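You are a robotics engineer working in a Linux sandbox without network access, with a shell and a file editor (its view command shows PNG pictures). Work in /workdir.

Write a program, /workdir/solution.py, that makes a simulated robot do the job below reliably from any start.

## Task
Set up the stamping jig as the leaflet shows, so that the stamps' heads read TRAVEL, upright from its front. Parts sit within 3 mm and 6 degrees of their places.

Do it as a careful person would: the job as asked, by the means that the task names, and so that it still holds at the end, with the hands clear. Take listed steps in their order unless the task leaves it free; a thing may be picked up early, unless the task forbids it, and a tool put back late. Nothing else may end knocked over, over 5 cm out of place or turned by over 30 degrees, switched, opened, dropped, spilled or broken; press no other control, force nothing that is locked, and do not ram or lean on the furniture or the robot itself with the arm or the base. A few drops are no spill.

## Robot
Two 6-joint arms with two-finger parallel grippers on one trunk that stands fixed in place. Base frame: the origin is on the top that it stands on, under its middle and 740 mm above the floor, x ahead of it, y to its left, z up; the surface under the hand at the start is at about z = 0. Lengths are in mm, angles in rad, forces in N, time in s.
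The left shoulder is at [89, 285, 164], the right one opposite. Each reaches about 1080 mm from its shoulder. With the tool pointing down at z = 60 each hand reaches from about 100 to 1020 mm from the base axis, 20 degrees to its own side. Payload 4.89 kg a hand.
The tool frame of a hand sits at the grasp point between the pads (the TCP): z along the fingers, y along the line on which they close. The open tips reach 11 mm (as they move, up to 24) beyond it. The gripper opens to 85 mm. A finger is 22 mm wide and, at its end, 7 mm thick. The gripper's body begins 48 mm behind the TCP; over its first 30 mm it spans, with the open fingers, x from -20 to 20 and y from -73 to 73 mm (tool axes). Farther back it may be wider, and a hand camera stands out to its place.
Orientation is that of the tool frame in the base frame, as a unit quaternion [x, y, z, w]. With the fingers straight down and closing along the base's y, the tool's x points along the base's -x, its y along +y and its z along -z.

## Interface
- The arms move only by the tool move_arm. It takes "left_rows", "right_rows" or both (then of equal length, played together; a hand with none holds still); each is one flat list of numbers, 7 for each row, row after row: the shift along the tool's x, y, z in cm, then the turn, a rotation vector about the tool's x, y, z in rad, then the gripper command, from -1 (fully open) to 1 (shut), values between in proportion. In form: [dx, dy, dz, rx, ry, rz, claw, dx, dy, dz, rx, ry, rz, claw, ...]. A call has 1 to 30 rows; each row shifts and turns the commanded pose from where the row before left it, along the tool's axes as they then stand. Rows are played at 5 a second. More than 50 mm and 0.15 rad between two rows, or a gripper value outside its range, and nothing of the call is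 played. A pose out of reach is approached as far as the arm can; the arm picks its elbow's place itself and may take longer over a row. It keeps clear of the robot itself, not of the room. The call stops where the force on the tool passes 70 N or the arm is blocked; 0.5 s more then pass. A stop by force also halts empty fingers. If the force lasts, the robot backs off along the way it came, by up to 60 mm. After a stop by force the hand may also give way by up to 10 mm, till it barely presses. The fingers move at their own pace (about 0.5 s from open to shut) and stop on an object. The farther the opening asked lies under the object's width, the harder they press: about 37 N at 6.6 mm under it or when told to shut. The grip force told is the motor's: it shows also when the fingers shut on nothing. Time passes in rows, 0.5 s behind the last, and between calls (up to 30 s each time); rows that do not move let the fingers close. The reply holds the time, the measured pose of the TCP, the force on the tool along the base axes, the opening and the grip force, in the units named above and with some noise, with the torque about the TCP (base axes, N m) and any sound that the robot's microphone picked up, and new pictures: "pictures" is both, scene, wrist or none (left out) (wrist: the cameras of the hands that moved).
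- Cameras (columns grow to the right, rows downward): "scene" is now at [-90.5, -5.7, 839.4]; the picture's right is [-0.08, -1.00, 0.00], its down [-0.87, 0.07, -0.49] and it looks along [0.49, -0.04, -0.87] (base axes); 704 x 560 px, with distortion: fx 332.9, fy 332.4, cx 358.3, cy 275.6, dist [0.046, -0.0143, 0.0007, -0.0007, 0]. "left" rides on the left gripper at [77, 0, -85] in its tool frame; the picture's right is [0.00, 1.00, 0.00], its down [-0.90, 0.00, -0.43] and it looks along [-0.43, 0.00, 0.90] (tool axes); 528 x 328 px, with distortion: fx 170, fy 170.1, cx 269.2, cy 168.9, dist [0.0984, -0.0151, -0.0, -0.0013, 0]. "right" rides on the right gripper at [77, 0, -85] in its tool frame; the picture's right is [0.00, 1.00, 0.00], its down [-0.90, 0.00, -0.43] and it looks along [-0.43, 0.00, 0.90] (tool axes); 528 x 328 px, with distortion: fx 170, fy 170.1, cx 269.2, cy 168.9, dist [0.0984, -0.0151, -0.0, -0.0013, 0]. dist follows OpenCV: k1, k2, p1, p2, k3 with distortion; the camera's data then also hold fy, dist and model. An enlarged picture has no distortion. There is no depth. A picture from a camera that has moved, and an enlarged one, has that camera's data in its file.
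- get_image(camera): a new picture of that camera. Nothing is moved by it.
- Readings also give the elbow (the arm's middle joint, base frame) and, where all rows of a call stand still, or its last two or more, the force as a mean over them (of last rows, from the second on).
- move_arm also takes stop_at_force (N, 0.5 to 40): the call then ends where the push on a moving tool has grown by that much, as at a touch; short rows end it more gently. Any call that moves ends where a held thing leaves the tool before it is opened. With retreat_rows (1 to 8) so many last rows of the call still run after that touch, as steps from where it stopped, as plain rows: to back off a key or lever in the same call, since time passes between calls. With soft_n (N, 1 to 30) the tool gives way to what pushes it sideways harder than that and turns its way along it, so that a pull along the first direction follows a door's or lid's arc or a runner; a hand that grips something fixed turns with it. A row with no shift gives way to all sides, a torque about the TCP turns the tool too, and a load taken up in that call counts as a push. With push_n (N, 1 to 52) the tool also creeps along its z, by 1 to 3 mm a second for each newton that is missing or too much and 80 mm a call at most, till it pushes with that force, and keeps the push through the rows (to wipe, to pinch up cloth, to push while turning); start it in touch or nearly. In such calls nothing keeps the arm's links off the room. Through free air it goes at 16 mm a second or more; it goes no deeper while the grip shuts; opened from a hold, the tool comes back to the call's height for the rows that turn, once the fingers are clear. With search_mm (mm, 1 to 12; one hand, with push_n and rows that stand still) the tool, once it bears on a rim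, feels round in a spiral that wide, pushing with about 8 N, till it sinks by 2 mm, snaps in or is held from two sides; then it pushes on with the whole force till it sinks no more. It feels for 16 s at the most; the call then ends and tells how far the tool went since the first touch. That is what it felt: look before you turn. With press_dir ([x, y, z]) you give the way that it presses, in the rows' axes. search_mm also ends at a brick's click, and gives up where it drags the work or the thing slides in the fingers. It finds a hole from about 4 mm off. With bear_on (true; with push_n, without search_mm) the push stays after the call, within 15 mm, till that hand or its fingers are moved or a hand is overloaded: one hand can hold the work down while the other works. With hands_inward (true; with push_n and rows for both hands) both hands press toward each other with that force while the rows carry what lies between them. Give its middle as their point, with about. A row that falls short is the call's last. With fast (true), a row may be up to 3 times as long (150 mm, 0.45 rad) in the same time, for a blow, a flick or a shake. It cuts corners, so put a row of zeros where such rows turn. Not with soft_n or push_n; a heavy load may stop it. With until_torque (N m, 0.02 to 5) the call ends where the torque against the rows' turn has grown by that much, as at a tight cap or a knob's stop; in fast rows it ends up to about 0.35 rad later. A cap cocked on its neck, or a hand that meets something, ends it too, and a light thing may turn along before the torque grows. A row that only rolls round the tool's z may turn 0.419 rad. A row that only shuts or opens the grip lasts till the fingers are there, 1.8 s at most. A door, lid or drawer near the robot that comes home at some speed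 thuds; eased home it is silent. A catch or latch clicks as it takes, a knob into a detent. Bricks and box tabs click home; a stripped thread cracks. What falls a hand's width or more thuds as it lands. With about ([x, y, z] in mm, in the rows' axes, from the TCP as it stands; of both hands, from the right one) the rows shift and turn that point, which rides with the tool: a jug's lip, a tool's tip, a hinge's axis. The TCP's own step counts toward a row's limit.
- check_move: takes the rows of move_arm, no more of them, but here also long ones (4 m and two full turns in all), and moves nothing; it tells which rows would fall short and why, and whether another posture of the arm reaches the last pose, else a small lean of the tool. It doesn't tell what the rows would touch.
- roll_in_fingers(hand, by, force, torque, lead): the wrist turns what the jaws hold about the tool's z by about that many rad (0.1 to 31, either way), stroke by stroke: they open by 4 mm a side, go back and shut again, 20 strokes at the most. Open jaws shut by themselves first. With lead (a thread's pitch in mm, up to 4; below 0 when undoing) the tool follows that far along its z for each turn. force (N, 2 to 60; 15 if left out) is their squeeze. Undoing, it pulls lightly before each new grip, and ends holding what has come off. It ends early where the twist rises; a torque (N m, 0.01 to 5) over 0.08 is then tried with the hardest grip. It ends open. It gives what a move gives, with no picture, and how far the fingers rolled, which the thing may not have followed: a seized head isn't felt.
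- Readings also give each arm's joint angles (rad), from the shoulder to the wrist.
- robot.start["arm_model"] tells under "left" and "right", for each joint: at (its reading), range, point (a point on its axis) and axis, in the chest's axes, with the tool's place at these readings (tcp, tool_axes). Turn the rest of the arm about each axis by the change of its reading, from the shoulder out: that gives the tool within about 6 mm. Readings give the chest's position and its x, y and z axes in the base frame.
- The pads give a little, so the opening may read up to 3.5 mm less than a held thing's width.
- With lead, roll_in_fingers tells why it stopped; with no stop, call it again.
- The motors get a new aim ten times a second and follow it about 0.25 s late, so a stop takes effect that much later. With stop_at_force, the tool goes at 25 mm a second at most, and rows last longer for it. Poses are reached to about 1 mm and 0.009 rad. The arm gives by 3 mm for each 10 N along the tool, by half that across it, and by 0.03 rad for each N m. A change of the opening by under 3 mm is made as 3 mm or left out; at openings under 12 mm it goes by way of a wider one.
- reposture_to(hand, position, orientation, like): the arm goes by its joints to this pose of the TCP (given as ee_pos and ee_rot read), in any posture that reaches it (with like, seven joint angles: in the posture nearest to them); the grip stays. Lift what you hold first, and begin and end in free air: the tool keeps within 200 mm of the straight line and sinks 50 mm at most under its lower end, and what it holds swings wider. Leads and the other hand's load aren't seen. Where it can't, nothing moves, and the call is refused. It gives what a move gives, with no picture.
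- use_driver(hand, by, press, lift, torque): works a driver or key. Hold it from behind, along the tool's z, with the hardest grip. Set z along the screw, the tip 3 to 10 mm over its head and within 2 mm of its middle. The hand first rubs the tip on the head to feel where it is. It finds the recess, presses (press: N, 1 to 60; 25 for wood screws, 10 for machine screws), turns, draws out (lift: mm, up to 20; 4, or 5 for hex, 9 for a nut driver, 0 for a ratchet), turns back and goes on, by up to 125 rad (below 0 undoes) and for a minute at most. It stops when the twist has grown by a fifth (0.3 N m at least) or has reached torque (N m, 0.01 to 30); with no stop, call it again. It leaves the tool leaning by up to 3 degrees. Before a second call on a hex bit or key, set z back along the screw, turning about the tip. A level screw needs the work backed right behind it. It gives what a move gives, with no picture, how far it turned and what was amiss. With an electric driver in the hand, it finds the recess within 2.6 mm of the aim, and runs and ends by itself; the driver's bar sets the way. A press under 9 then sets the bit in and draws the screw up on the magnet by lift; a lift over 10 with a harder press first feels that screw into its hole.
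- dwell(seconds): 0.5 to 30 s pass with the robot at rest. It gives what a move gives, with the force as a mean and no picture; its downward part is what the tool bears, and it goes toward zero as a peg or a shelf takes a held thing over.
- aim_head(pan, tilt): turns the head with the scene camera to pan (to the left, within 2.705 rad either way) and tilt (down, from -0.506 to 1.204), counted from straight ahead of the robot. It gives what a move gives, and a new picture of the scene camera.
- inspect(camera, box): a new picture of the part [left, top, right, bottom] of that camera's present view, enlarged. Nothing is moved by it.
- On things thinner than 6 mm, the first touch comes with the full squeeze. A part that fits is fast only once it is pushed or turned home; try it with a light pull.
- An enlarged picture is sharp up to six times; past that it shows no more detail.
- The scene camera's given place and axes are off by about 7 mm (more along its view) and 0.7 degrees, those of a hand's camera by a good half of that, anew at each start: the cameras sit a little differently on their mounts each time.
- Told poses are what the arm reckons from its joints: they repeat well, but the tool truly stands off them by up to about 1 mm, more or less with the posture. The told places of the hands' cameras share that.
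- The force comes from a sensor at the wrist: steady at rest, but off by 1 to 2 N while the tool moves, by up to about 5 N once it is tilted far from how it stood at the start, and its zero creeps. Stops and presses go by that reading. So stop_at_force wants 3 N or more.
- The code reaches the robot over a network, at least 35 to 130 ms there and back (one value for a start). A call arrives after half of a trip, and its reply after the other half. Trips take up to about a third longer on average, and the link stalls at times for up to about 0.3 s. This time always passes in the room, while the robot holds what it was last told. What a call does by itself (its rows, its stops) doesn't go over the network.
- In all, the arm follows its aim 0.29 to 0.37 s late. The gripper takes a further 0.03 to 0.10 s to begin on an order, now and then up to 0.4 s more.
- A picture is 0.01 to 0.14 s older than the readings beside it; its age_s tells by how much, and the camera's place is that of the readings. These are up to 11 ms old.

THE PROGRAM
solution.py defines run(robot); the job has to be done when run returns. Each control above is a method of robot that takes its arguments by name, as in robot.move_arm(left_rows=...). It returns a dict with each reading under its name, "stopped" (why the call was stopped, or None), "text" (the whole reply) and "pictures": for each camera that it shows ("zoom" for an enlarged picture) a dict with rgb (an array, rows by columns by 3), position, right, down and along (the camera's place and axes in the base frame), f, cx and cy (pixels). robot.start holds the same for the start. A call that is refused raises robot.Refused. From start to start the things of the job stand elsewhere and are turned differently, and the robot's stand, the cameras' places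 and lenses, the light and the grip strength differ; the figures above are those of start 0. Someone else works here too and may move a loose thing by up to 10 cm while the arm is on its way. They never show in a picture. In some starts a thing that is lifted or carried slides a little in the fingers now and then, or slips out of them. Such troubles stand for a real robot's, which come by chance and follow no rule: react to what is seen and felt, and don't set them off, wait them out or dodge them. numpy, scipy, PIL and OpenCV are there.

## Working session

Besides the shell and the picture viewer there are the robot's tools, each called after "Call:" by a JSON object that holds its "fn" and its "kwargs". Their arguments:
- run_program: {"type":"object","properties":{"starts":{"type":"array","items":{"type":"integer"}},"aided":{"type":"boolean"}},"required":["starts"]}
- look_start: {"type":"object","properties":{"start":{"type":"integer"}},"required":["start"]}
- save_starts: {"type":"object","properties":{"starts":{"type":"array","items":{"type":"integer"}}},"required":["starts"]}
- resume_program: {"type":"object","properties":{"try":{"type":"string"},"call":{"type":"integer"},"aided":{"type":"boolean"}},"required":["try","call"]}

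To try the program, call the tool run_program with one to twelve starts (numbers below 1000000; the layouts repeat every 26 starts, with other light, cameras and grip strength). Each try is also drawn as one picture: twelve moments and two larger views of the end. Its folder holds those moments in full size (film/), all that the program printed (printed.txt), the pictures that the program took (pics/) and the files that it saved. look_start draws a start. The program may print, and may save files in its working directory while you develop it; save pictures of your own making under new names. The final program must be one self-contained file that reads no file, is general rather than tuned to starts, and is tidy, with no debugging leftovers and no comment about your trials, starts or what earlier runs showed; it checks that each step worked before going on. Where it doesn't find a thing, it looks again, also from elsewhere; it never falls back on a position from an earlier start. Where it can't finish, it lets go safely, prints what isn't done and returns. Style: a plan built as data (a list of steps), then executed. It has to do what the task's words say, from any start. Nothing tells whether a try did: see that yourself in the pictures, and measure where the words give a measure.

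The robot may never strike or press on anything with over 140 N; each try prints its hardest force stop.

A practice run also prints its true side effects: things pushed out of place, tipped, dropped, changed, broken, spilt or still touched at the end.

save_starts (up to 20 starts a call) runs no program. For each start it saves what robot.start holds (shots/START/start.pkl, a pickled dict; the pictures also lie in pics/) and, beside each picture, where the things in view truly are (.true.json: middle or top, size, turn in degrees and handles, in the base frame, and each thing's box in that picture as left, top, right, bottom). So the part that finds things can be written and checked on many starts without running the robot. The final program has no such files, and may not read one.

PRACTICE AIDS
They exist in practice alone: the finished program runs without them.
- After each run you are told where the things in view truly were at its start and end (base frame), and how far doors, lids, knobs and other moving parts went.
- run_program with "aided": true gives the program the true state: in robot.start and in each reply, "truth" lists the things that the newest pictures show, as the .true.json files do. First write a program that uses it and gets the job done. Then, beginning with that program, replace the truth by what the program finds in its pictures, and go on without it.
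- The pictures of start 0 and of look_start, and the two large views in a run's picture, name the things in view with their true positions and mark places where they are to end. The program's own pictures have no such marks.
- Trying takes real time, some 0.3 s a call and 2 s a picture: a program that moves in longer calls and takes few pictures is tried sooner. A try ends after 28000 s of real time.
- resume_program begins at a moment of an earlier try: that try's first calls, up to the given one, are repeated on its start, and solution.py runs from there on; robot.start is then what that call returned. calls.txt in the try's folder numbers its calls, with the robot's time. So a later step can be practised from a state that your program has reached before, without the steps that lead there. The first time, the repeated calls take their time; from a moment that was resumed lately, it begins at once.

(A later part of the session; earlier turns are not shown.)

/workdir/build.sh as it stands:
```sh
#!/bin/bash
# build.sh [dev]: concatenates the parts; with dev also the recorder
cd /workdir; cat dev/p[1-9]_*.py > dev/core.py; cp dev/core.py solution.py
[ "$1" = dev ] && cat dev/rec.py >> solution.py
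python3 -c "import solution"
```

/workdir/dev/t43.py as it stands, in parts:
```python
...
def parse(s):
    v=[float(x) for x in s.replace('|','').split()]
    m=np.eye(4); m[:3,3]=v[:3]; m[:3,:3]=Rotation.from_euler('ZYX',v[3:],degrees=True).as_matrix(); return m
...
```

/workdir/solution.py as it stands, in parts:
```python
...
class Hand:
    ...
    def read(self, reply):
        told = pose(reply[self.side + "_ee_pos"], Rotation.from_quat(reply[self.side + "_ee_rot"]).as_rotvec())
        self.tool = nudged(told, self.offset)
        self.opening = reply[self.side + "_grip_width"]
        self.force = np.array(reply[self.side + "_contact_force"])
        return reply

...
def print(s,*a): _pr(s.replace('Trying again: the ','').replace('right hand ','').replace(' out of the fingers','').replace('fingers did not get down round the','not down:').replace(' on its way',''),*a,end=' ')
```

```bash
cd /workdir; cat dev/p3_fit.py dev/p5_hand.py
```

```text
# ---------------------------------------------------------------- pictures

def camera_pose(picture):
    m = np.eye(4)
    m[:3] = np.column_stack([picture[key] for key in ("right", "down", "along", "position")])
    return m


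def sample(image, pixels, border=cv2.BORDER_REPLICATE):
    """The image's values at an array (rows, columns, 2) of pixel places."""
    return cv2.remap(image, pixels.astype(np.float32), None, cv2.INTER_LINEAR, borderMode=border)


def grid(frame, half_x, half_y, step):
    """Points (rows, columns, 3) on the xy plane of a frame."""
    x, y = np.meshgrid(np.arange(-half_x, half_x + step / 2, step), np.arange(-half_y, half_y + step / 2, step))
    return carry(frame, np.stack([x, y, np.zeros_like(x)], -1))


class View:
    """An enlarged picture of a hand camera, with the tool as it stood then."""

    def __init__(self, picture, hand):
        self.hand = hand
        self.told = camera_pose(picture)
        self.tool = self.told @ inverse(hand.mount)
        self.solids = gripper_solids(hand.opening)
        self.focal = picture["f"]
        self.centre = np.array([picture["cx"], picture["cy"]])
        self.image = cv2.GaussianBlur(picture["rgb"].astype(np.float32), (0, 0), 0.7)

    @property
    def camera(self):
        return self.told @ self.hand.mount_error

    def project(self, points):
        local = carry(inverse(self.camera), points)
        return local[..., :2] / np.maximum(local[..., 2:], 1.0) * self.focal + self.centre

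    def sees(self, points, margin=4):
        """Which points are inside the picture and not behind the gripper."""
        pixels = self.project(points)
        inside = ((pixels > margin) & (pixels < np.array(self.image.shape[1::-1]) - 1 - margin)).all(1)
        to_tool = inverse(self.tool)
        return inside & ~hidden(carry(to_tool, points), carry(to_tool, self.camera[:3, 3]), self.solids)

    def plane(self, frame, half_x, half_y, step):
        """The xy plane of a frame as a picture (x along the columns, y along the rows), and where it is seen."""
        points = grid(frame, half_x, half_y, step)
        return sample(self.image, self.project(points)), self.sees(points.reshape(-1, 3), 1).reshape(points.shape[:2])


# ---------------------------------------------------------------- fitting a shape to pictures

class Edges:
    """How the picture changes across each edge point of a shape that one view shows."""

    STEP = 0.5

    def __init__(self, view, shape, where, reach, covers=()):
        eye = view.camera[:3, 3]
        world = carry(where, shape.points)
        seen = view.sees(world) & ~hidden(shape.points, carry(inverse(where), eye), shape.solids)
        for frame, solids in covers:
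            seen &= ~hidden(carry(inverse(frame), world), carry(inverse(frame), eye), solids)
        self.view, self.points = view, shape.points[seen]
        if not seen.any():
            return
        world = world[seen]
        self.pixels = view.project(world)
        along = unit(view.project(world + 0.1 * shape.tangents[seen] @ where[:3, :3].T) - self.pixels)
        self.normals = along[:, ::-1] * (1, -1)
        self.scale = view.focal / carry(inverse(view.camera), world)[:, 2]
        span = math.ceil((reach * self.scale.max() + 4) / self.STEP)
        self.offsets = np.arange(-span, span + 1) * self.STEP
        across = self.pixels[:, None] + self.offsets[:, None] * self.normals[:, None]
        colour = np.mean([sample(view.image, across + k * along[:, None]) for k in (-1.5, 0, 1.5)], axis=0)
        self.slope = np.linalg.norm(np.gradient(colour, self.STEP, axis=1), axis=2)
        contrast = self.slope / (np.linalg.norm(colour, axis=2) + 60)
        self.strength = contrast ** 2 / (contrast ** 2 + 0.04 ** 2)

    def motion(self, where):
        """Pixels that each point goes across its edge for a shift or turn of the thing, and of the camera."""
        to_camera = inverse(self.view.camera) @ where
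        local = carry(to_camera, self.points)
        push = np.c_[self.normals, -(self.normals * local[:, :2]).sum(1) / local[:, 2]] * self.scale[:, None]
        own = push @ to_camera[:3, :3]
        return np.c_[own, np.cross(self.points, own)], -np.c_[push, np.cross(local, push)]

    def nearest(self, reach):
        """The offset in pixels of the likeliest edge near each point, and how clear that edge is."""
        window = np.maximum(reach * self.scale, 1.5)[:, None]
        slope = self.slope
        peak = (slope >= np.roll(slope, 1, 1)) & (slope > np.roll(slope, -1, 1)) & (np.abs(self.offsets) <= window)
        merit = peak * np.sqrt(slope) * self.strength * np.exp(-(self.offsets / window) ** 2)
        rows, best = np.arange(len(slope)), merit[:, 1:-1].argmax(1) + 1
        before, top, after = slope[rows, best - 1], slope[rows, best], slope[rows, best + 1]
        fine = np.clip(0.5 * (before - after) / np.minimum(before - 2 * top + after, -1e-6), -1, 1)
        return self.offsets[best] + fine * self.STEP, peak[rows, best] * self.strength[rows, best]


def edges_in(views, shape, where, reach, covers):
    found = [Edges(view, shape, where, reach, covers) for view in views]
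    return [edges for edges in found if len(edges.points)]


def search(views, shape, where, ranges, covers=()):
    """The pose on a grid round the given one at which the shape lies on the most edges.

    ranges maps an axis (0 to 2 shifts, 3 to 5 turns) to how far it is searched either way.
    """
    radius = np.linalg.norm(shape.points, axis=1).max()
    sizes = {axis: span * (radius if axis > 2 else 1) for axis, span in ranges.items()}
    spacing = max(0.6, (np.prod([2 * size for size in sizes.values()]) / 6000) ** (1 / len(sizes)))
    ticks = [np.linspace(-ranges[a], ranges[a], 2 * math.ceil(sizes[a] / spacing) + 1) if a in ranges else [0.0]
             for a in range(6)]
    grid = np.stack(np.meshgrid(*ticks), -1).reshape(-1, 6)
    merit = np.zeros(len(grid))
    for edges in edges_in(views, shape, where, 0.75 * sum(sizes.values()), covers):
        blur = max(0.35 * spacing * edges.scale.mean() / Edges.STEP, 1.0)
        strength = cv2.GaussianBlur(edges.strength.astype(np.float32), (0, 1), blur)
        columns = np.rint((edges.motion(where)[0] @ grid.T - edges.offsets[0]) / Edges.STEP).astype(int)
        merit += np.take_along_axis(strength, np.clip(columns, 0, len(edges.offsets) - 1), 1).sum(0)
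    best = grid[merit.argmax()]
    return where @ pose(best[:3], best[3:])


GOOD_FIT, SURE_FIT = 0.6, 0.85


@dataclass
class Fit:
    pose: np.ndarray
    score: float
    count: int


def refine(views, shape, where, slack, covers=(), mount=False, reaches=(2.0, 1.5, 1.0, 0.8, 0.6, 0.6, 0.6)):
    """Fits a shape's pose to the edges in the views, and with mount also the camera's place on its hand.

    slack tells how far the pose may be off along and about its own axes. The score is the
    share of the visible edge points that lie on a clear edge.
    """
    if not views:
        return Fit(where, 0.0, 0)
    hand, first = views[0].hand, where
    stiffness = 1 / np.r_[slack, [8.0] * 3 + [0.012] * 3 if mount else [1e-6] * 6] ** 2
    score, count = 0.0, 0
    for reach in reaches:
        found = edges_in(views, shape, where, reach, covers)
        if not found:
            break
        rates = np.vstack([np.hstack(edges.motion(where)) for edges in found])
        offsets, clear = np.hstack([edges.nearest(reach) for edges in found])
        scale = np.hstack([edges.scale for edges in found])
        tolerance = np.maximum(0.35 * reach * scale, 0.6)
        strayed = np.r_[difference(first, where), difference(np.eye(4), hand.mount_error) * mount]
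        step = np.zeros(12)
        for _ in range(4):
            weights = 0.25 * clear / (1 + ((offsets - rates @ step) / tolerance) ** 2)
            step = np.linalg.solve(rates.T * weights @ rates + np.diag(stiffness),
                                   rates.T @ (weights * offsets) - stiffness * strayed)
        where = where @ pose(step[:3], step[3:6])
        if mount:
            hand.mount_error = hand.mount_error @ pose(step[6:9], step[9:])
        on_edge = np.abs(offsets - rates @ step) < np.maximum(0.4 * scale, 1.0)
        score, count = float(np.mean(on_edge & (clear > 0.3))), len(offsets)
    return Fit(where, score, count)


# ---------------------------------------------------------------- hands

class Trouble(Exception):
    """A step did not go as planned. Its weight tells how much of the patience with a part it uses up."""
    weight = 2


class Slipped(Trouble):
    """A thing has left the fingers."""
    weight = 1


class Blocked(Trouble):
    """Something stands in the way of the hand."""


class FellShort(Blocked):
    """The arm could not follow a move."""


class Lost(Trouble):
    """A thing was looked for everywhere and not found."""
    weight = 12


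DOWN = pose(turn=(0, math.pi, 0))
FULL_OPENING = 85.0
WRIST_RANGE = 2.9
AIM_GRID = np.array([1.0] * 3 + [math.radians(0.5)] * 3)    # the steps in which the arm follows its aim


def downward(x, y, z, facing):
    """The tool pointing down, its camera behind it and looking towards the heading `facing`."""
    return flat(x, y, z, facing) @ DOWN


def gap(a, b):
    """Shift and rotation vector that lead from a to b, in the base axes."""
    return np.r_[b[:3, 3] - a[:3, 3], Rotation.from_matrix(b[:3, :3] @ a[:3, :3].T).as_rotvec()]


def nudged(m, change):
    """The pose m, shifted and turned where it stands, in the base axes."""
    result = pose(m[:3, 3] + change[:3], change[3:])
    result[:3, :3] = result[:3, :3] @ m[:3, :3]
    return result


def facing_and_tilt(tool):
    turn = Rotation.from_matrix((tool @ DOWN)[:3, :3])
    _, _, z, w = turn.as_quat()
    facing = wrap(2 * math.atan2(z, w))
    return facing, (Rotation.from_rotvec((0, 0, -facing)) * turn).as_rotvec()


class Hand:
    """One arm with its gripper and its camera."""

    def __init__(self, robot, side):
        self.robot, self.side = robot, side
        self.outward = 1 if side == "left" else -1
        model = robot.start["arm_model"][side]
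        self.foot = np.array(model["point"][0][:2])
        self.sidestep = abs(np.subtract(model["tcp"], model["point"][0]) @ model["axis"][1])
        self.claw = -1.0
        self.offset = np.zeros(6)   # from the tool's told pose to the one that goes with its camera's told pose
        self.read(robot.start)
        self.aim = self.tool
        self.lens = robot.start["pictures"][side]
        self.mount = inverse(self.tool) @ camera_pose(self.lens)
        self.mount_error = np.eye(4)
        self.calibrated = False

    def read(self, reply):
        told = pose(reply[self.side + "_ee_pos"], Rotation.from_quat(reply[self.side + "_ee_rot"]).as_rotvec())
        self.tool = nudged(told, self.offset)
        self.opening = reply[self.side + "_grip_width"]
        self.force = np.array(reply[self.side + "_contact_force"])
        return reply

    def distance(self, position):
        return float(np.linalg.norm(np.asarray(position)[:2] - self.foot))

    def bearing(self, position):
        """The heading of the arm when its tool points down at this position."""
        dx, dy = np.asarray(position)[:2] - self.foot
        return math.atan2(dy, dx) + self.outward * math.asin(min(1.0, self.sidestep / math.hypot(dx, dy)))

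    def harder(self, tool, margin):
        """A tool pose moved by the margin towards the nearer edge of the arm's reach."""
        outwards = unit(tool[:2, 3] - self.foot) * (1 if self.distance(tool[:3, 3]) > 500 else -1)
        return shifted(tool, *(margin * outwards), -margin / 2)

    def wrist(self, tool):
        return wrap(facing_and_tilt(tool)[0] - self.bearing(tool[:3, 3]))

    def swivel(self, tool):
        """How far the wrist has to turn to get to a tool pose."""
        return abs(self.wrist(tool) - self.wrist(self.aim))

    def leg(self, start, end, step, turn):
        """Poses along a straight line, turning the way that keeps the wrist inside its range."""
        wrists = self.wrist(start), self.wrist(end)
        tilts = facing_and_tilt(start)[1], facing_and_tilt(end)[1]

        def between(share):
            position = start[:3, 3] + share * (end[:3, 3] - start[:3, 3])
            facing = self.bearing(position) + wrists[0] + share * (wrists[1] - wrists[0])
            return flat(*position, facing) @ pose(turn=tilts[0] + share * (tilts[1] - tilts[0])) @ DOWN

        trial = [between(k / 8) for k in range(9)]
        steps = np.array([difference(a, b) for a, b in zip(trial, trial[1:])])
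        count = math.ceil(8 * max(np.linalg.norm(steps[:, :3], axis=1).max() / step,
                                  np.linalg.norm(steps[:, 3:], axis=1).max() / turn, 0.01))
        return [between((k + 1) / count) for k in range(count)]

    def rows(self, goals, step, turn):
        poses = [self.aim]
        for goal in goals:
            poses += self.leg(poses[-1], goal, step, turn)
        return [[*(difference(a, b) * (0.1, 0.1, 0.1, 1, 1, 1)), self.claw] for a, b in zip(poses, poses[1:])]

    def as_argument(self, rows):
        return {self.side + "_rows": [float(value) for row in rows for value in row]}

    def play(self, rows, **options):
        """Plays the rows and returns why they were stopped, if they were."""
        for first in range(0, len(rows), 30):
            batch = rows[first:first + 30]
            reply = self.read(self.robot.move_arm(**self.as_argument(batch), **options))
            if reply["stopped"]:
                self.aim = self.tool
                return reply["stopped"]
            for row in batch:
                self.aim = self.aim @ pose(np.multiply(row[:3], 10), row[3:6])
        return None

    def can_reach(self, *goals):
        if any(abs(self.wrist(goal)) > WRIST_RANGE or self.distance(goal[:3, 3]) < self.sidestep for goal in goals):
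            return False
        rows = self.rows(goals, 300, 0.9)
        return len(rows) <= 30 and "short" not in self.robot.check_move(**self.as_argument(rows))["text"]

    def move(self, *goals, step=40, **options):
        """Goes through the goals in free air."""
        stopped = self.play(self.rows(goals, step, 0.135), **options)
        self.aim = nudged(self.tool, np.clip(gap(self.tool, self.aim), -0.8 * AIM_GRID, 0.8 * AIM_GRID))
        if stopped and "left the tool" in stopped:
            raise Slipped("the part slipped out of the fingers")
        if stopped:
            raise Blocked(f"the {self.side} hand met something on its way")
        miss = gap(self.tool, goals[-1])
        if np.linalg.norm(miss[:3]) > 8 or np.linalg.norm(miss[3:]) > 0.1:
            raise FellShort(f"the {self.side} hand fell short")

    def creep(self, goal):
        """Goes to a goal down among the things, stopping at any touch."""
        self.move(goal, step=5, stop_at_force=7)
        self.rest()

    def line_up(self, goal, point=(0, 0, 0)):
        """Brings a point that rides with the tool as exactly to its place as the arm's steps allow."""
        self.creep(goal)
        for _ in range(4):
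            error = gap(self.tool, goal)
            error[:3] = carry(goal, point) - carry(self.tool, point)
            error[2] = 0
            steps = np.where(np.abs(error) > 0.62 * AIM_GRID, np.round(error / AIM_GRID), 0)
            if not steps.any():
                return
            if steps[3:].any():
                steps[:3] = 0
            self.move(nudged(self.aim, steps * AIM_GRID))
            self.rest()

    def sink(self, depth, step, force, along=(0, 0, -1)):
        """Goes down by the depth, or until it touches. Tells whether it touched."""
        goal = shifted(self.aim, *(depth * np.array(along)))
        return depth > 0.2 and bool(self.play(self.rows([goal], step, 0.1), stop_at_force=force))

    def press(self, depth):
        """From a touch, bears down lightly: the arm gives by this depth."""
        self.play(self.rows([shifted(self.aim, z=-depth)], 2, 0.1))

    def rest(self):
        self.read(self.robot.dwell(seconds=0.5))

    def set_opening(self, width):
        self.claw = float(np.clip(1 - 2 * width / FULL_OPENING, -1, 1))
        self.play([[0, 0, 0, 0, 0, 0, self.claw]] * 2)

    def look(self, points, margin=3):
        """An enlarged picture of the points from where the hand stands, or None if they are out of view."""
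        local = carry(inverse(self.tool @ self.mount @ self.mount_error), points)
        local = local[local[:, 2] > 10]
        if not len(local):
            return None
        lens = self.lens
        matrix = np.array([[lens["f"], 0, lens["cx"]], [0, lens.get("fy", lens["f"]), lens["cy"]], [0, 0, 1]])
        rays = np.c_[np.clip(local[:, :2] / local[:, 2:], -1.5, 1.5), np.ones(len(local))]
        pixels = cv2.projectPoints(rays, np.zeros(3), np.zeros(3), matrix, np.array(lens.get("dist", [0.0] * 5)))[0][:, 0]
        size = np.array(lens["rgb"].shape[1::-1])
        low, high = np.clip(pixels.min(0) - margin, 0, size), np.clip(pixels.max(0) + margin, 0, size)
        if (high - low).min() < 5:
            return None
        reply = self.robot.inspect(camera=self.side, box=[int(round(value)) for value in (*low, *high)])
        view = View(reply["pictures"]["zoom"], self)
        change = gap(self.tool, view.tool)
        self.offset, self.tool, self.aim = self.offset + change, view.tool, nudged(self.aim, change)
        return view
```

```bash
cd /workdir; cat dev/p4_find.py
```

```text
def is_buried(point, covers):
    return any(inside(carry(inverse(frame), [point]), solids)[0] for frame, solids in covers)


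def settle_on(views, kind, guess, covers=()):
    """The best fit of a thing that was sighted at about this pose, trying the ways it may lie."""
    best = Fit(guess, 0.0, 0)
    if not views:
        return best

    def fit_from(start):
        start = search(views, kind.shape, start, {0: 12, 1: 8, 5: max(0.07, 9 / kind.size[0])}, covers)
        unrolled = (*kind.slack[:3], 1e-4, *kind.slack[4:])
        start = refine(views, kind.shape, start, unrolled, covers, reaches=(3, 3, 2, 2, 1.5, 1)).pose
        return refine(views, kind.shape, start, kind.slack, covers, reaches=(1.5, 1.2, 1, 0.8, 0.6, 0.6))

    def merit(fit):
        lowest = -12 if views[0].hand.calibrated else -35
        buried = is_buried(carry(fit.pose, (0, 0, kind.size[2] / 2 + 4)), covers)
        return fit.score * (fit.count > 50 and lean(fit.pose) < steepest and lowest < fit.pose[2, 3] < 85 and not buried)

    eye, half = views[0].camera[:3, 3], kind.size[2] / 2
    steepest = max(0.85, np.abs(kind.rests)[:, 1:].max() + 0.25)
    for height, slope, roll in kind.rests:
        spot = on_ray(eye, carry(guess, (0, 0, 2 * half)), height + 2 * half)
        start = flat(*spot[:2], height + half, heading(guess)) @ pose(turn=(roll, slope, 0)) @ flat(0, 0, -half)
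        best = max(best, *(fit_from(start @ flat(0, 0, 0, turn)) for turn in kind.turns), key=merit)
        if best.score > SURE_FIT:
            break
    # A long thing looks nearly the same when it is shifted along its length.
    if 0.4 < best.score < 0.96 and kind.size[0] > 100:
        starts = [search(views, kind.shape, best.pose @ flat(k * SLOT_PITCH / 2, 0, 0), {0: SLOT_PITCH / 4}, covers)
                  for k in (-3, -2, -1, 1, 2, 3)]
        best = max(best, *(refine(views, kind.shape, start, kind.slack, covers) for start in starts), key=merit)
    return best


def grounded(views, kind, where, covers):
    """A pose made level at the mat's height if it is that low, since pictures tell height and tilt less well."""
    if where[2, 3] > 3.2:
        return where
    return refine(views, kind.shape, flat(*where[:2, 3], 0, heading(where)), LEVEL, covers).pose


def fit_in_fingers(views, kind, tool, grip):
    """The fit of a held thing, which may have slid and swung between the pads since it had this pose in the tool frame."""
    pads = pose(carry(inverse(grip), (0, 0, 14)))
    shape, expected = Shape().join(kind.shape, inverse(pads)), tool @ grip @ pads
    # In one view, a stamp that hangs lower looks like one that sits further forward. It can only slide along its length.
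    sideways = {} if kind is STAMP else {0: 12}
    slack = (3 if sideways else 0.15, 0.7, 3, 0.01, 0.05, 0.01)
    best = refine(views, shape, expected, slack)
    if best.score < SURE_FIT or np.abs(carry(best.pose, shape.points) - carry(expected, shape.points)).max() > 2:
        for swing in (0, 0.1, -0.1, 0.22, -0.22):
            start = search(views, shape, expected @ pose(turn=(0, swing, 0)), {**sideways, 2: 12, 4: 0.07})
            other = refine(views, shape, start, slack)
            best = other if other.score > best.score + 0.04 else best
    return replace(best, pose=best.pose @ inverse(pads))


def learn_mount(hand, stations, poses, kind):
    """Finds where the camera truly sits, from one thing seen at several stations. Returns the thing's fit."""
    corners = box_corners(np.eye(4), kind.size)
    seen = [carry(inverse(views[0].camera) @ where, corners) for views, where in zip(stations, poses)]

    def unpack(x):
        return pose(x[:3], x[3:6]), flat(x[6], x[7], 0, x[8])

    def misfit(x):
        error, where = unpack(x)
        gaps = [carry(inverse(views[0].told @ error) @ where, corners) - points for views, points in zip(stations, seen)]
        return np.r_[np.ravel(gaps), x[:3] / 8, x[3:6] / 0.01]

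    start = np.r_[np.zeros(6), poses[0][:2, 3], heading(poses[0])]
    hand.mount_error, where = unpack(least_squares(misfit, start).x)
    return refine(sum(stations, []), kind.shape, where, LEVEL, mount=True)


# ---------------------------------------------------------------- finding things by colour

def tints(image, seen):
    """How much warmer, greener and lighter than the mat each pixel is."""
    red, green, blue = np.moveaxis(np.log(cv2.GaussianBlur(image, (0, 0), 0.7) + 8), 2, 0)
    tint = np.stack([red - blue, green - red, (red + green + blue) / 3], -1)
    mat = seen & (green - red > 0.08) & (green - blue > -0.03)
    return np.moveaxis(tint - (np.median(tint[mat], axis=0) if mat.sum() > 200 else (-0.1, 0.3, 3.9)), 2, 0)


def has_colour(views, kind, where):
    """Whether a fair share of a thing's top, at this pose, has the colour that it should."""
    length, width, height = kind.size
    matches, top = [], (slice(21, -21),) * 2
    for view in views:
        image, seen = view.plane(where @ flat(0, 0, height), length / 2 + 40, width / 2 + 40, 2.0)
        matches += list(kind.colour(*tints(image, seen))[top][seen[top]])
    return sum(matches) > 0.25 * len(matches)


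class Clutter:
    """Where none of some views from high above shows bare mat. A thing of some size at some pose may be left out."""

    STEP = 4.0

    def __init__(self, views, size=None, where=None):
        points = grid(flat(200, 0, 0), 400, 600, self.STEP).reshape(-1, 3)
        bare = np.zeros(len(points), bool)
        for view in views:
            image, seen = view.plane(flat(200, 0, 0), 400, 600, self.STEP)
            red, green, blue = np.moveaxis(np.log(cv2.blur(image, (2, 2)) + 8), 2, 0)
            bare |= (seen & (green - red > 0.05) & (green - blue > -0.1)).ravel()
        if size:
            bare |= (np.abs(carry(inverse(where), points)[:, :2]) < np.array(size[:2]) / 2 + 3 + size[2] / 2).all(1)
        self.points = points[~bare]

    def area(self, frame, half_x, half_y):
        """How much of it lies on a rectangle round the frame's origin."""
        return self.STEP ** 2 * (np.abs(carry(inverse(frame), self.points)[:, :2]) < (half_x, half_y)).all(1).sum()

    def leaves_room(self, frame, half_width, margin=0):
        """Whether the mat is bare along the frame's y for a thing to lie, and along its +x for the tool to lean over."""
        lying, leaning = (frame, 35 + margin, half_width + margin), (frame @ flat(35, 0, 0), 80 + margin, 40 + margin)
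        return max(self.area(*lying), self.area(*leaning)) < 150


def on_leaflet(tint, seen, step):
    """The area of the leaflet, whose drawings look like the parts: pale paper that is larger than the jig."""
    warm, green, light = tint
    paper = (seen & (light > 0.5) & (green < -0.17) & (warm > -0.1) & (warm < 0.5)).astype(np.uint8)
    paper = cv2.morphologyEx(paper, cv2.MORPH_OPEN, np.ones((3, 3)))
    paper = cv2.morphologyEx(paper, cv2.MORPH_CLOSE, np.ones((5, 5)))
    area = np.zeros_like(paper)
    for outline in cv2.findContours(paper, cv2.RETR_EXTERNAL, cv2.CHAIN_APPROX_SIMPLE)[0]:
        if cv2.contourArea(outline) * step ** 2 > 7000 and cv2.contourArea(cv2.convexHull(outline)) * step ** 2 > 16000:
            cv2.fillConvexPoly(area, cv2.convexHull(outline), 1)
    return area > 0


def on_base(view, points, jig):
    """Which of these points the view shows in line with the jig's base, the guide's place left out."""
    local, eye = carry(inverse(jig), points.reshape(-1, 3)), carry(inverse(jig), view.camera[:3, 3])
    local = eye + (local - eye) * (eye[2] / (eye[2] - local[:, 2:]))
    base = Shape().solid(JIG_SIZE[0] + 3, JIG_SIZE[1] + 3, -1, BASE_TOP)
    guide = Shape().solid(*GUIDE_SIZE[:2], GUIDE_TOP, GUIDE_TOP + STAMP_SIZE[0])
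    return (hidden(local, eye, base.solids) & ~hidden(local, eye, guide.solids)).reshape(points.shape[:2])


def sight(view, kind, centre, radius, jig=None):
    """Poses, the likeliest first, at which a patch of the thing's colour has its outline, away from a jig's base."""
    step, (length, width, height) = 1.5, kind.size
    floor, count = kind.rests[0][0], 3 if length > 100 else 10
    radius = step * round(radius / step)
    region = flat(*centre, floor + height), radius, radius, step
    image, seen = view.plane(*region)
    tint = tints(image, seen)
    ignored = ~seen | on_leaflet(tint, seen, step) | (jig is not None and on_base(view, grid(*region), jig))
    layers = np.dstack([kind.colour(*tint) * ~ignored, seen]).astype(np.float32)
    middle, side = (len(image) - 1) / 2, len(image)

    def average(turned, long, wide, dx=0.0, dy=0.0):
        size = 2 * round(long / step / 2) + 1, 2 * round(wide / step / 2) + 1
        total = cv2.blur(turned, size, borderType=cv2.BORDER_CONSTANT)
        total = np.roll(total, (-round(dy / step), -round(dx / step)), (0, 1))
        return (total[..., 0] + 0.02) / (total[..., 1] + 0.08), total[..., 1]

    found = []
    for degrees in range(0, 180, 3):
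        turn = cv2.getRotationMatrix2D((middle, middle), degrees, 1)
        turned = cv2.warpAffine(layers, turn, (side, side))
        inside, share = average(turned, length, width - 2)
        flanks = [average(turned, length, 10, dy=sign * (width / 2 + 6))[0] for sign in (-1, 1)]
        ends = [average(turned, 12, width, dx=sign * (length / 2 + 7))[0] for sign in (-1, 1)]
        merit = (inside - 0.35 * sum(flanks) - 0.15 * sum(ends)) * ramp(share, 0.3, 0.9)
        for _ in range(count):
            _, best, _, pixel = cv2.minMaxLoc(merit)
            spot = centre + (cv2.invertAffineTransform(turn) @ (*pixel, 1) - middle) * step
            found.append((best, flat(*spot, floor, math.radians(degrees))))
            cv2.circle(merit, pixel, round(length / 2 / step), 0, -1)
    kept = []
    for merit, where in sorted(found, key=lambda item: -item[0]):
        if merit > 0.28 and all(np.linalg.norm(where[:2, 3] - other[:2, 3]) > min(50, length / 3) for other in kept):
            kept.append(where)
    return kept[:count]


def redness(view, jig, side):
    """How red the middle of one long side of the jig is; None if the view doesn't show it."""
    face = jig @ pose((0, side * JIG_SIZE[1] / 2, BASE_TOP / 2), (math.pi / 2, 0, 0))
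    if side * carry(inverse(jig), view.camera[:3, 3])[1] < JIG_SIZE[1] / 2 + 25:
        return None
    image, seen = view.plane(face, 40, 3, 1.0)
    if seen.mean() < 0.25:
        return None
    return float(np.percentile(np.log((image[seen][:, 0] + 8) / (image[seen][:, 1] + 8)), 70))


def shows_bevels(views, guide):
    """Whether bevels round the slots stand out, light or dark, on the guide's upper face. Its underside has none."""
    patches = [view.plane(guide @ flat(slot_x(index), 0, GUIDE_SIZE[2] - 0.5), 11, 11, 0.1)
               for view in views for index in range(len(WORD))]
    patches = [image.mean(2) for image, seen in patches if seen.all()]
    if not patches:
        return True
    light = np.log(np.mean(patches, axis=0) + 8)
    points = grid(flat(0, 0, 1), 11, 11, 0.1)
    face, radius = np.abs(points[..., 1]) > 9.3, np.abs(points[..., :2]).max(2)
    relief = light - points @ np.linalg.lstsq(points[face], light[face], rcond=None)[0]
    return np.ptp(relief[(radius > 7.5) & (radius < 8.2)]) > 0.23


def bevel_width(views, guide, side):
    """How wide the lit bevel under the slots looks on one face of the tipped guide. On its top it is wider."""
    patches = [view.plane(guide @ pose((slot_x(index), side * 10, 10), (math.pi / 2, 0, 0)), 4, 7, 0.1)
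               for view in views for index in range(len(WORD))]
    profiles = [image.mean((1, 2)) for image, seen in patches if seen.all()]
    if not profiles:
        return 0.0
    profile = np.mean(profiles, axis=0)
    around = max(np.median(profile[:20]), np.median(profile[-30:]))
    return 0.1 * float(np.sum(profile > (around + profile.max()) / 2))


# ---------------------------------------------------------------- reading the stamps

def draw_label(letter, half, step):
    """A stamp's head as View.plane shows it: a dark letter on a pale label with a dark rim."""
    fine, count = 8, round(2 * half / step) + 1
    axis = (np.arange(count * fine) - (count * fine - 1) / 2) * step / fine
    ink = np.zeros((len(axis), len(axis)), np.uint8)
    strokes = [np.rint((np.array(stroke) - axis[0]) * fine / step).astype(np.int32) for stroke in LETTER_STROKES[letter]]
    cv2.polylines(ink, strokes, False, 1, round(1.35 * fine / step))
    ink[np.abs(axis) > 3.7] = 0
    on_label = np.abs(axis) < LABEL_WIDTH / 2
    head = (np.outer(on_label, on_label) & (ink == 0)).astype(np.float32)
    return cv2.resize(cv2.GaussianBlur(head, (0, 0), 0.2 * fine / step), (count, count), interpolation=cv2.INTER_AREA)


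LETTER_PATTERNS = {letter: draw_label(letter, 4.5, 0.25) for letter in LETTER_STROKES}
ANY_HEAD = np.mean([np.rot90(draw_label(letter, 6, 0.5), k) for letter in LETTER_STROKES for k in range(4)], axis=0)


def read_letter(view, stamp):
    """The letter on a stamp's head and the stamp's pose turned so that it is upright, or None."""
    results = []
    for quarter in range(4):
        turned = stamp @ flat(0, 0, 0, quarter * math.pi / 2)
        patch = view.plane(turned @ flat(0, 0, STAMP_SIZE[2]), 5, 5, 0.25)[0].mean(2)
        results += [(cv2.matchTemplate(patch, pattern, cv2.TM_CCOEFF_NORMED).max(), letter, turned)
                    for letter, pattern in LETTER_PATTERNS.items()]
    best, second = sorted(results, key=lambda item: -item[0])[:2]
    return best[1:] if best[0] > 0.72 and best[0] - second[0] > 0.03 else None


def read_stamps(view, holder, half_x, half_y):
    """The letters and poses of the stamps that stand, about square to it, on the xy plane of a frame."""
    top = holder @ flat(0, 0, STAMP_SIZE[2])
    image = view.plane(top, half_x, half_y, 0.5)[0].min(2)
    match = cv2.matchTemplate(image, ANY_HEAD, cv2.TM_CCOEFF_NORMED)
    stamps = {}
    for _ in range(20):
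        _, best, _, pixel = cv2.minMaxLoc(match)
        if best < 0.3:
            break
        cv2.circle(match, pixel, 14, 0, -1)
        start = holder @ flat(*(np.array(pixel) * 0.5 + 6 - (half_x, half_y)), 0)
        fit = refine([view], LABEL, start, (2, 2, 0.01, 1e-4, 1e-4, 0.2), reaches=(1.2, 1, 0.8, 0.6, 0.6))
        reading = read_letter(view, fit.pose) if fit.score > 0.6 else None
        if reading:
            stamps.setdefault(*reading)
    return stamps


def labels_in(view, letter):
    """The poses that the pale squares with this letter in a view may have, at any slant."""
    square = LABEL_WIDTH / 2 * np.array([(-1.0, 1, 0), (1, 1, 0), (1, -1, 0), (-1, -1, 0)])
    lens = np.array([[view.focal, 0, view.centre[0]], [0, view.focal, view.centre[1]], [0, 0, 1]])
    for pale in (40, 55, 75, 100, 130, 165, 205):
        for outline in cv2.findContours(np.uint8(view.image.min(2) > pale), cv2.RETR_LIST, cv2.CHAIN_APPROX_SIMPLE)[0]:
            hull = cv2.convexHull(outline)
            corners = np.float64(cv2.approxPolyDP(hull, 0.06 * cv2.arcLength(hull, True), True))
            if len(corners) != 4 or cv2.contourArea(hull) < 100:
                continue
            _, turns, shifts, _ = cv2.solvePnPGeneric(square, corners, lens, None, flags=cv2.SOLVEPNP_IPPE_SQUARE)
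            for turn, shift in zip(turns, shifts):
                reading = read_letter(view, view.camera @ pose(shift.ravel(), turn.ravel()) @ HEAD_TO_FOOT)
                if reading and reading[0] == letter:
                    start = reading[1] @ inverse(HEAD_TO_FOOT)
                    yield refine([view], Shape().join(LABEL, HEAD_TO_FOOT), start, (5, 5, 30, 0.3, 0.3, 0.2)).pose


def stamp_under(views, labels, covers):
    """The best fit of a stamp, upright or leaning, whose head is one of these labels."""
    shape, fits = Shape().join(STAMP.shape, HEAD_TO_FOOT), []
    for label in labels:
        upright, leaning = flat(*label[:3, 3], heading(label)), search(views, shape, label, {3: 0.15, 4: 0.15}, covers)
        for start, sway, favour in ((upright, 0.01, 1.2), (leaning, 0.1, 1.0)):
            fit = refine(views, shape, start, (10, 10, 10, sway, sway, 0.1), covers)
            fit.pose = fit.pose @ HEAD_TO_FOOT
            if fit.pose[2, 3] > -9 and lean(fit.pose) < 0.9 and not is_buried(carry(fit.pose, (0, 0, 4)), covers):
                fits.append((favour * fit.score * fit.count, fit))
    return max(fits, key=lambda item: item[0])[1] if fits else Fit(np.eye(4), 0.0, 0)
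```

```bash
cd /workdir; ./build.sh; python3 - <<'E'
import ast,re,collections
src=open('solution.py').read()
t=ast.parse(src)
names=collections.Counter(re.findall(r'[A-Za-z_]\w*',src))
defs=[]
for n in ast.walk(t):
    if isinstance(n,(ast.FunctionDef,ast.ClassDef)): defs.append(n.name)
    if isinstance(n,ast.Name) and isinstance(n.ctx,ast.Store): defs.append(n.id)
    if isinstance(n,ast.Attribute) and isinstance(n.ctx,ast.Store): defs.append(n.attr)
    if isinstance(n,ast.alias): defs.append(n.name.split('.')[-1])
print('once',[d for d in set(defs) if names[d]<2])
top={n.name for n in t.body if isinstance(n,(ast.FunctionDef,ast.ClassDef))}
for f in ast.walk(t):
    if isinstance(f,ast.FunctionDef):
        st={n.id for n in ast.walk(f) if isinstance(n,ast.Name) and isinstance(n.ctx,ast.Store)}|{a.arg for a in f.args.args}
        ld={n.id for n in ast.walk(f) if isinstance(n,ast.Name) and isinstance(n.ctx,ast.Load)}
        if st-ld-{'_','self'}: print('unused',f.name,st-ld-{'_','self'})
        if st&top: print('shadow',f.name,st&top)
for i,l in enumerate(src.split('\n'),1):
    if len(l)>120: print(i,len(l),l.strip()[:70])
E
```

```text
once ['run', 'numpy']
unused like_steel {'light'}
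unused like_brass {'light', 'green'}
unused like_blue {'light', 'green'}
unused like_wood {'light', 'green'}
shadow search {'grid'}
shadow sight {'inside'}
shadow sees {'inside'}
560 121 return fit.score * (fit.count > 50 and lean(fit.pose) < steepest and l
586 123 """The fit of a held thing, which may have slid and swung between the 
589 121 # In one view, a stamp that hangs lower looks like one that sits furth
611 121 gaps = [carry(inverse(views[0].told @ error) @ where, corners) - point
660 121 """Whether the mat is bare along the frame's y for a thing to lie, and
769 121 strokes = [np.rint((np.array(stroke) - axis[0]) * fine / step).astype(
1043 122 pixels = cv2.projectPoints(rays, np.zeros(3), np.zeros(3), matrix, np.
1167 121 """Goes to a tool pose. Where the robot's own body is in the way, the 
1192 124 for rank, (along, across, turn) in enumerate([(0, aside, 0), (50, asid
1223 121 yield from sight(view, kind, np.array(centre, float), radius + 60, sel
1276 124 fit = refine(found.views + views, kind.shape, found.pose, kind.slack, 
1293 121 """Looks at the jig from all round. That tells where the camera sits o
1391 124 sides = (fit.pose @ flat(0, 0, STAMP_SIZE[2] / 2, quarter * math.pi / 
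1439 124 tips = [(x, side * (width / 2 + y), tip_reach(width) - 6) for x in (-1
1463 121 cost += 0.5 * (grasp[0, 0] + goal[0, 0]) + 3 * (max(abs(hand.wrist(gra
1467 126 options.append((cost + 15 * ranks[place], place, flip, hand.harder(gra
1540 121 """The clutter on the bench, but for the thing found, as seen from hig
1564 124 on_the_way = sum(clutter.area(frame @ flat(*(share * shift)), length /
1568 122 shifts = [np.array([far * math.cos(angle), far * math.sin(angle), 0]) 
1674 123 self.set_down(frame for frame in self.clear_places(clutter, 40) if sel
1677 121 """Reaches over the guide, which has been stood on end, grips it from 
1751 121 """Whether the part is seen in its place, from where the hand stands o
1795 122 """Puts a part in its place, trying again after each mishap. An earlie
```

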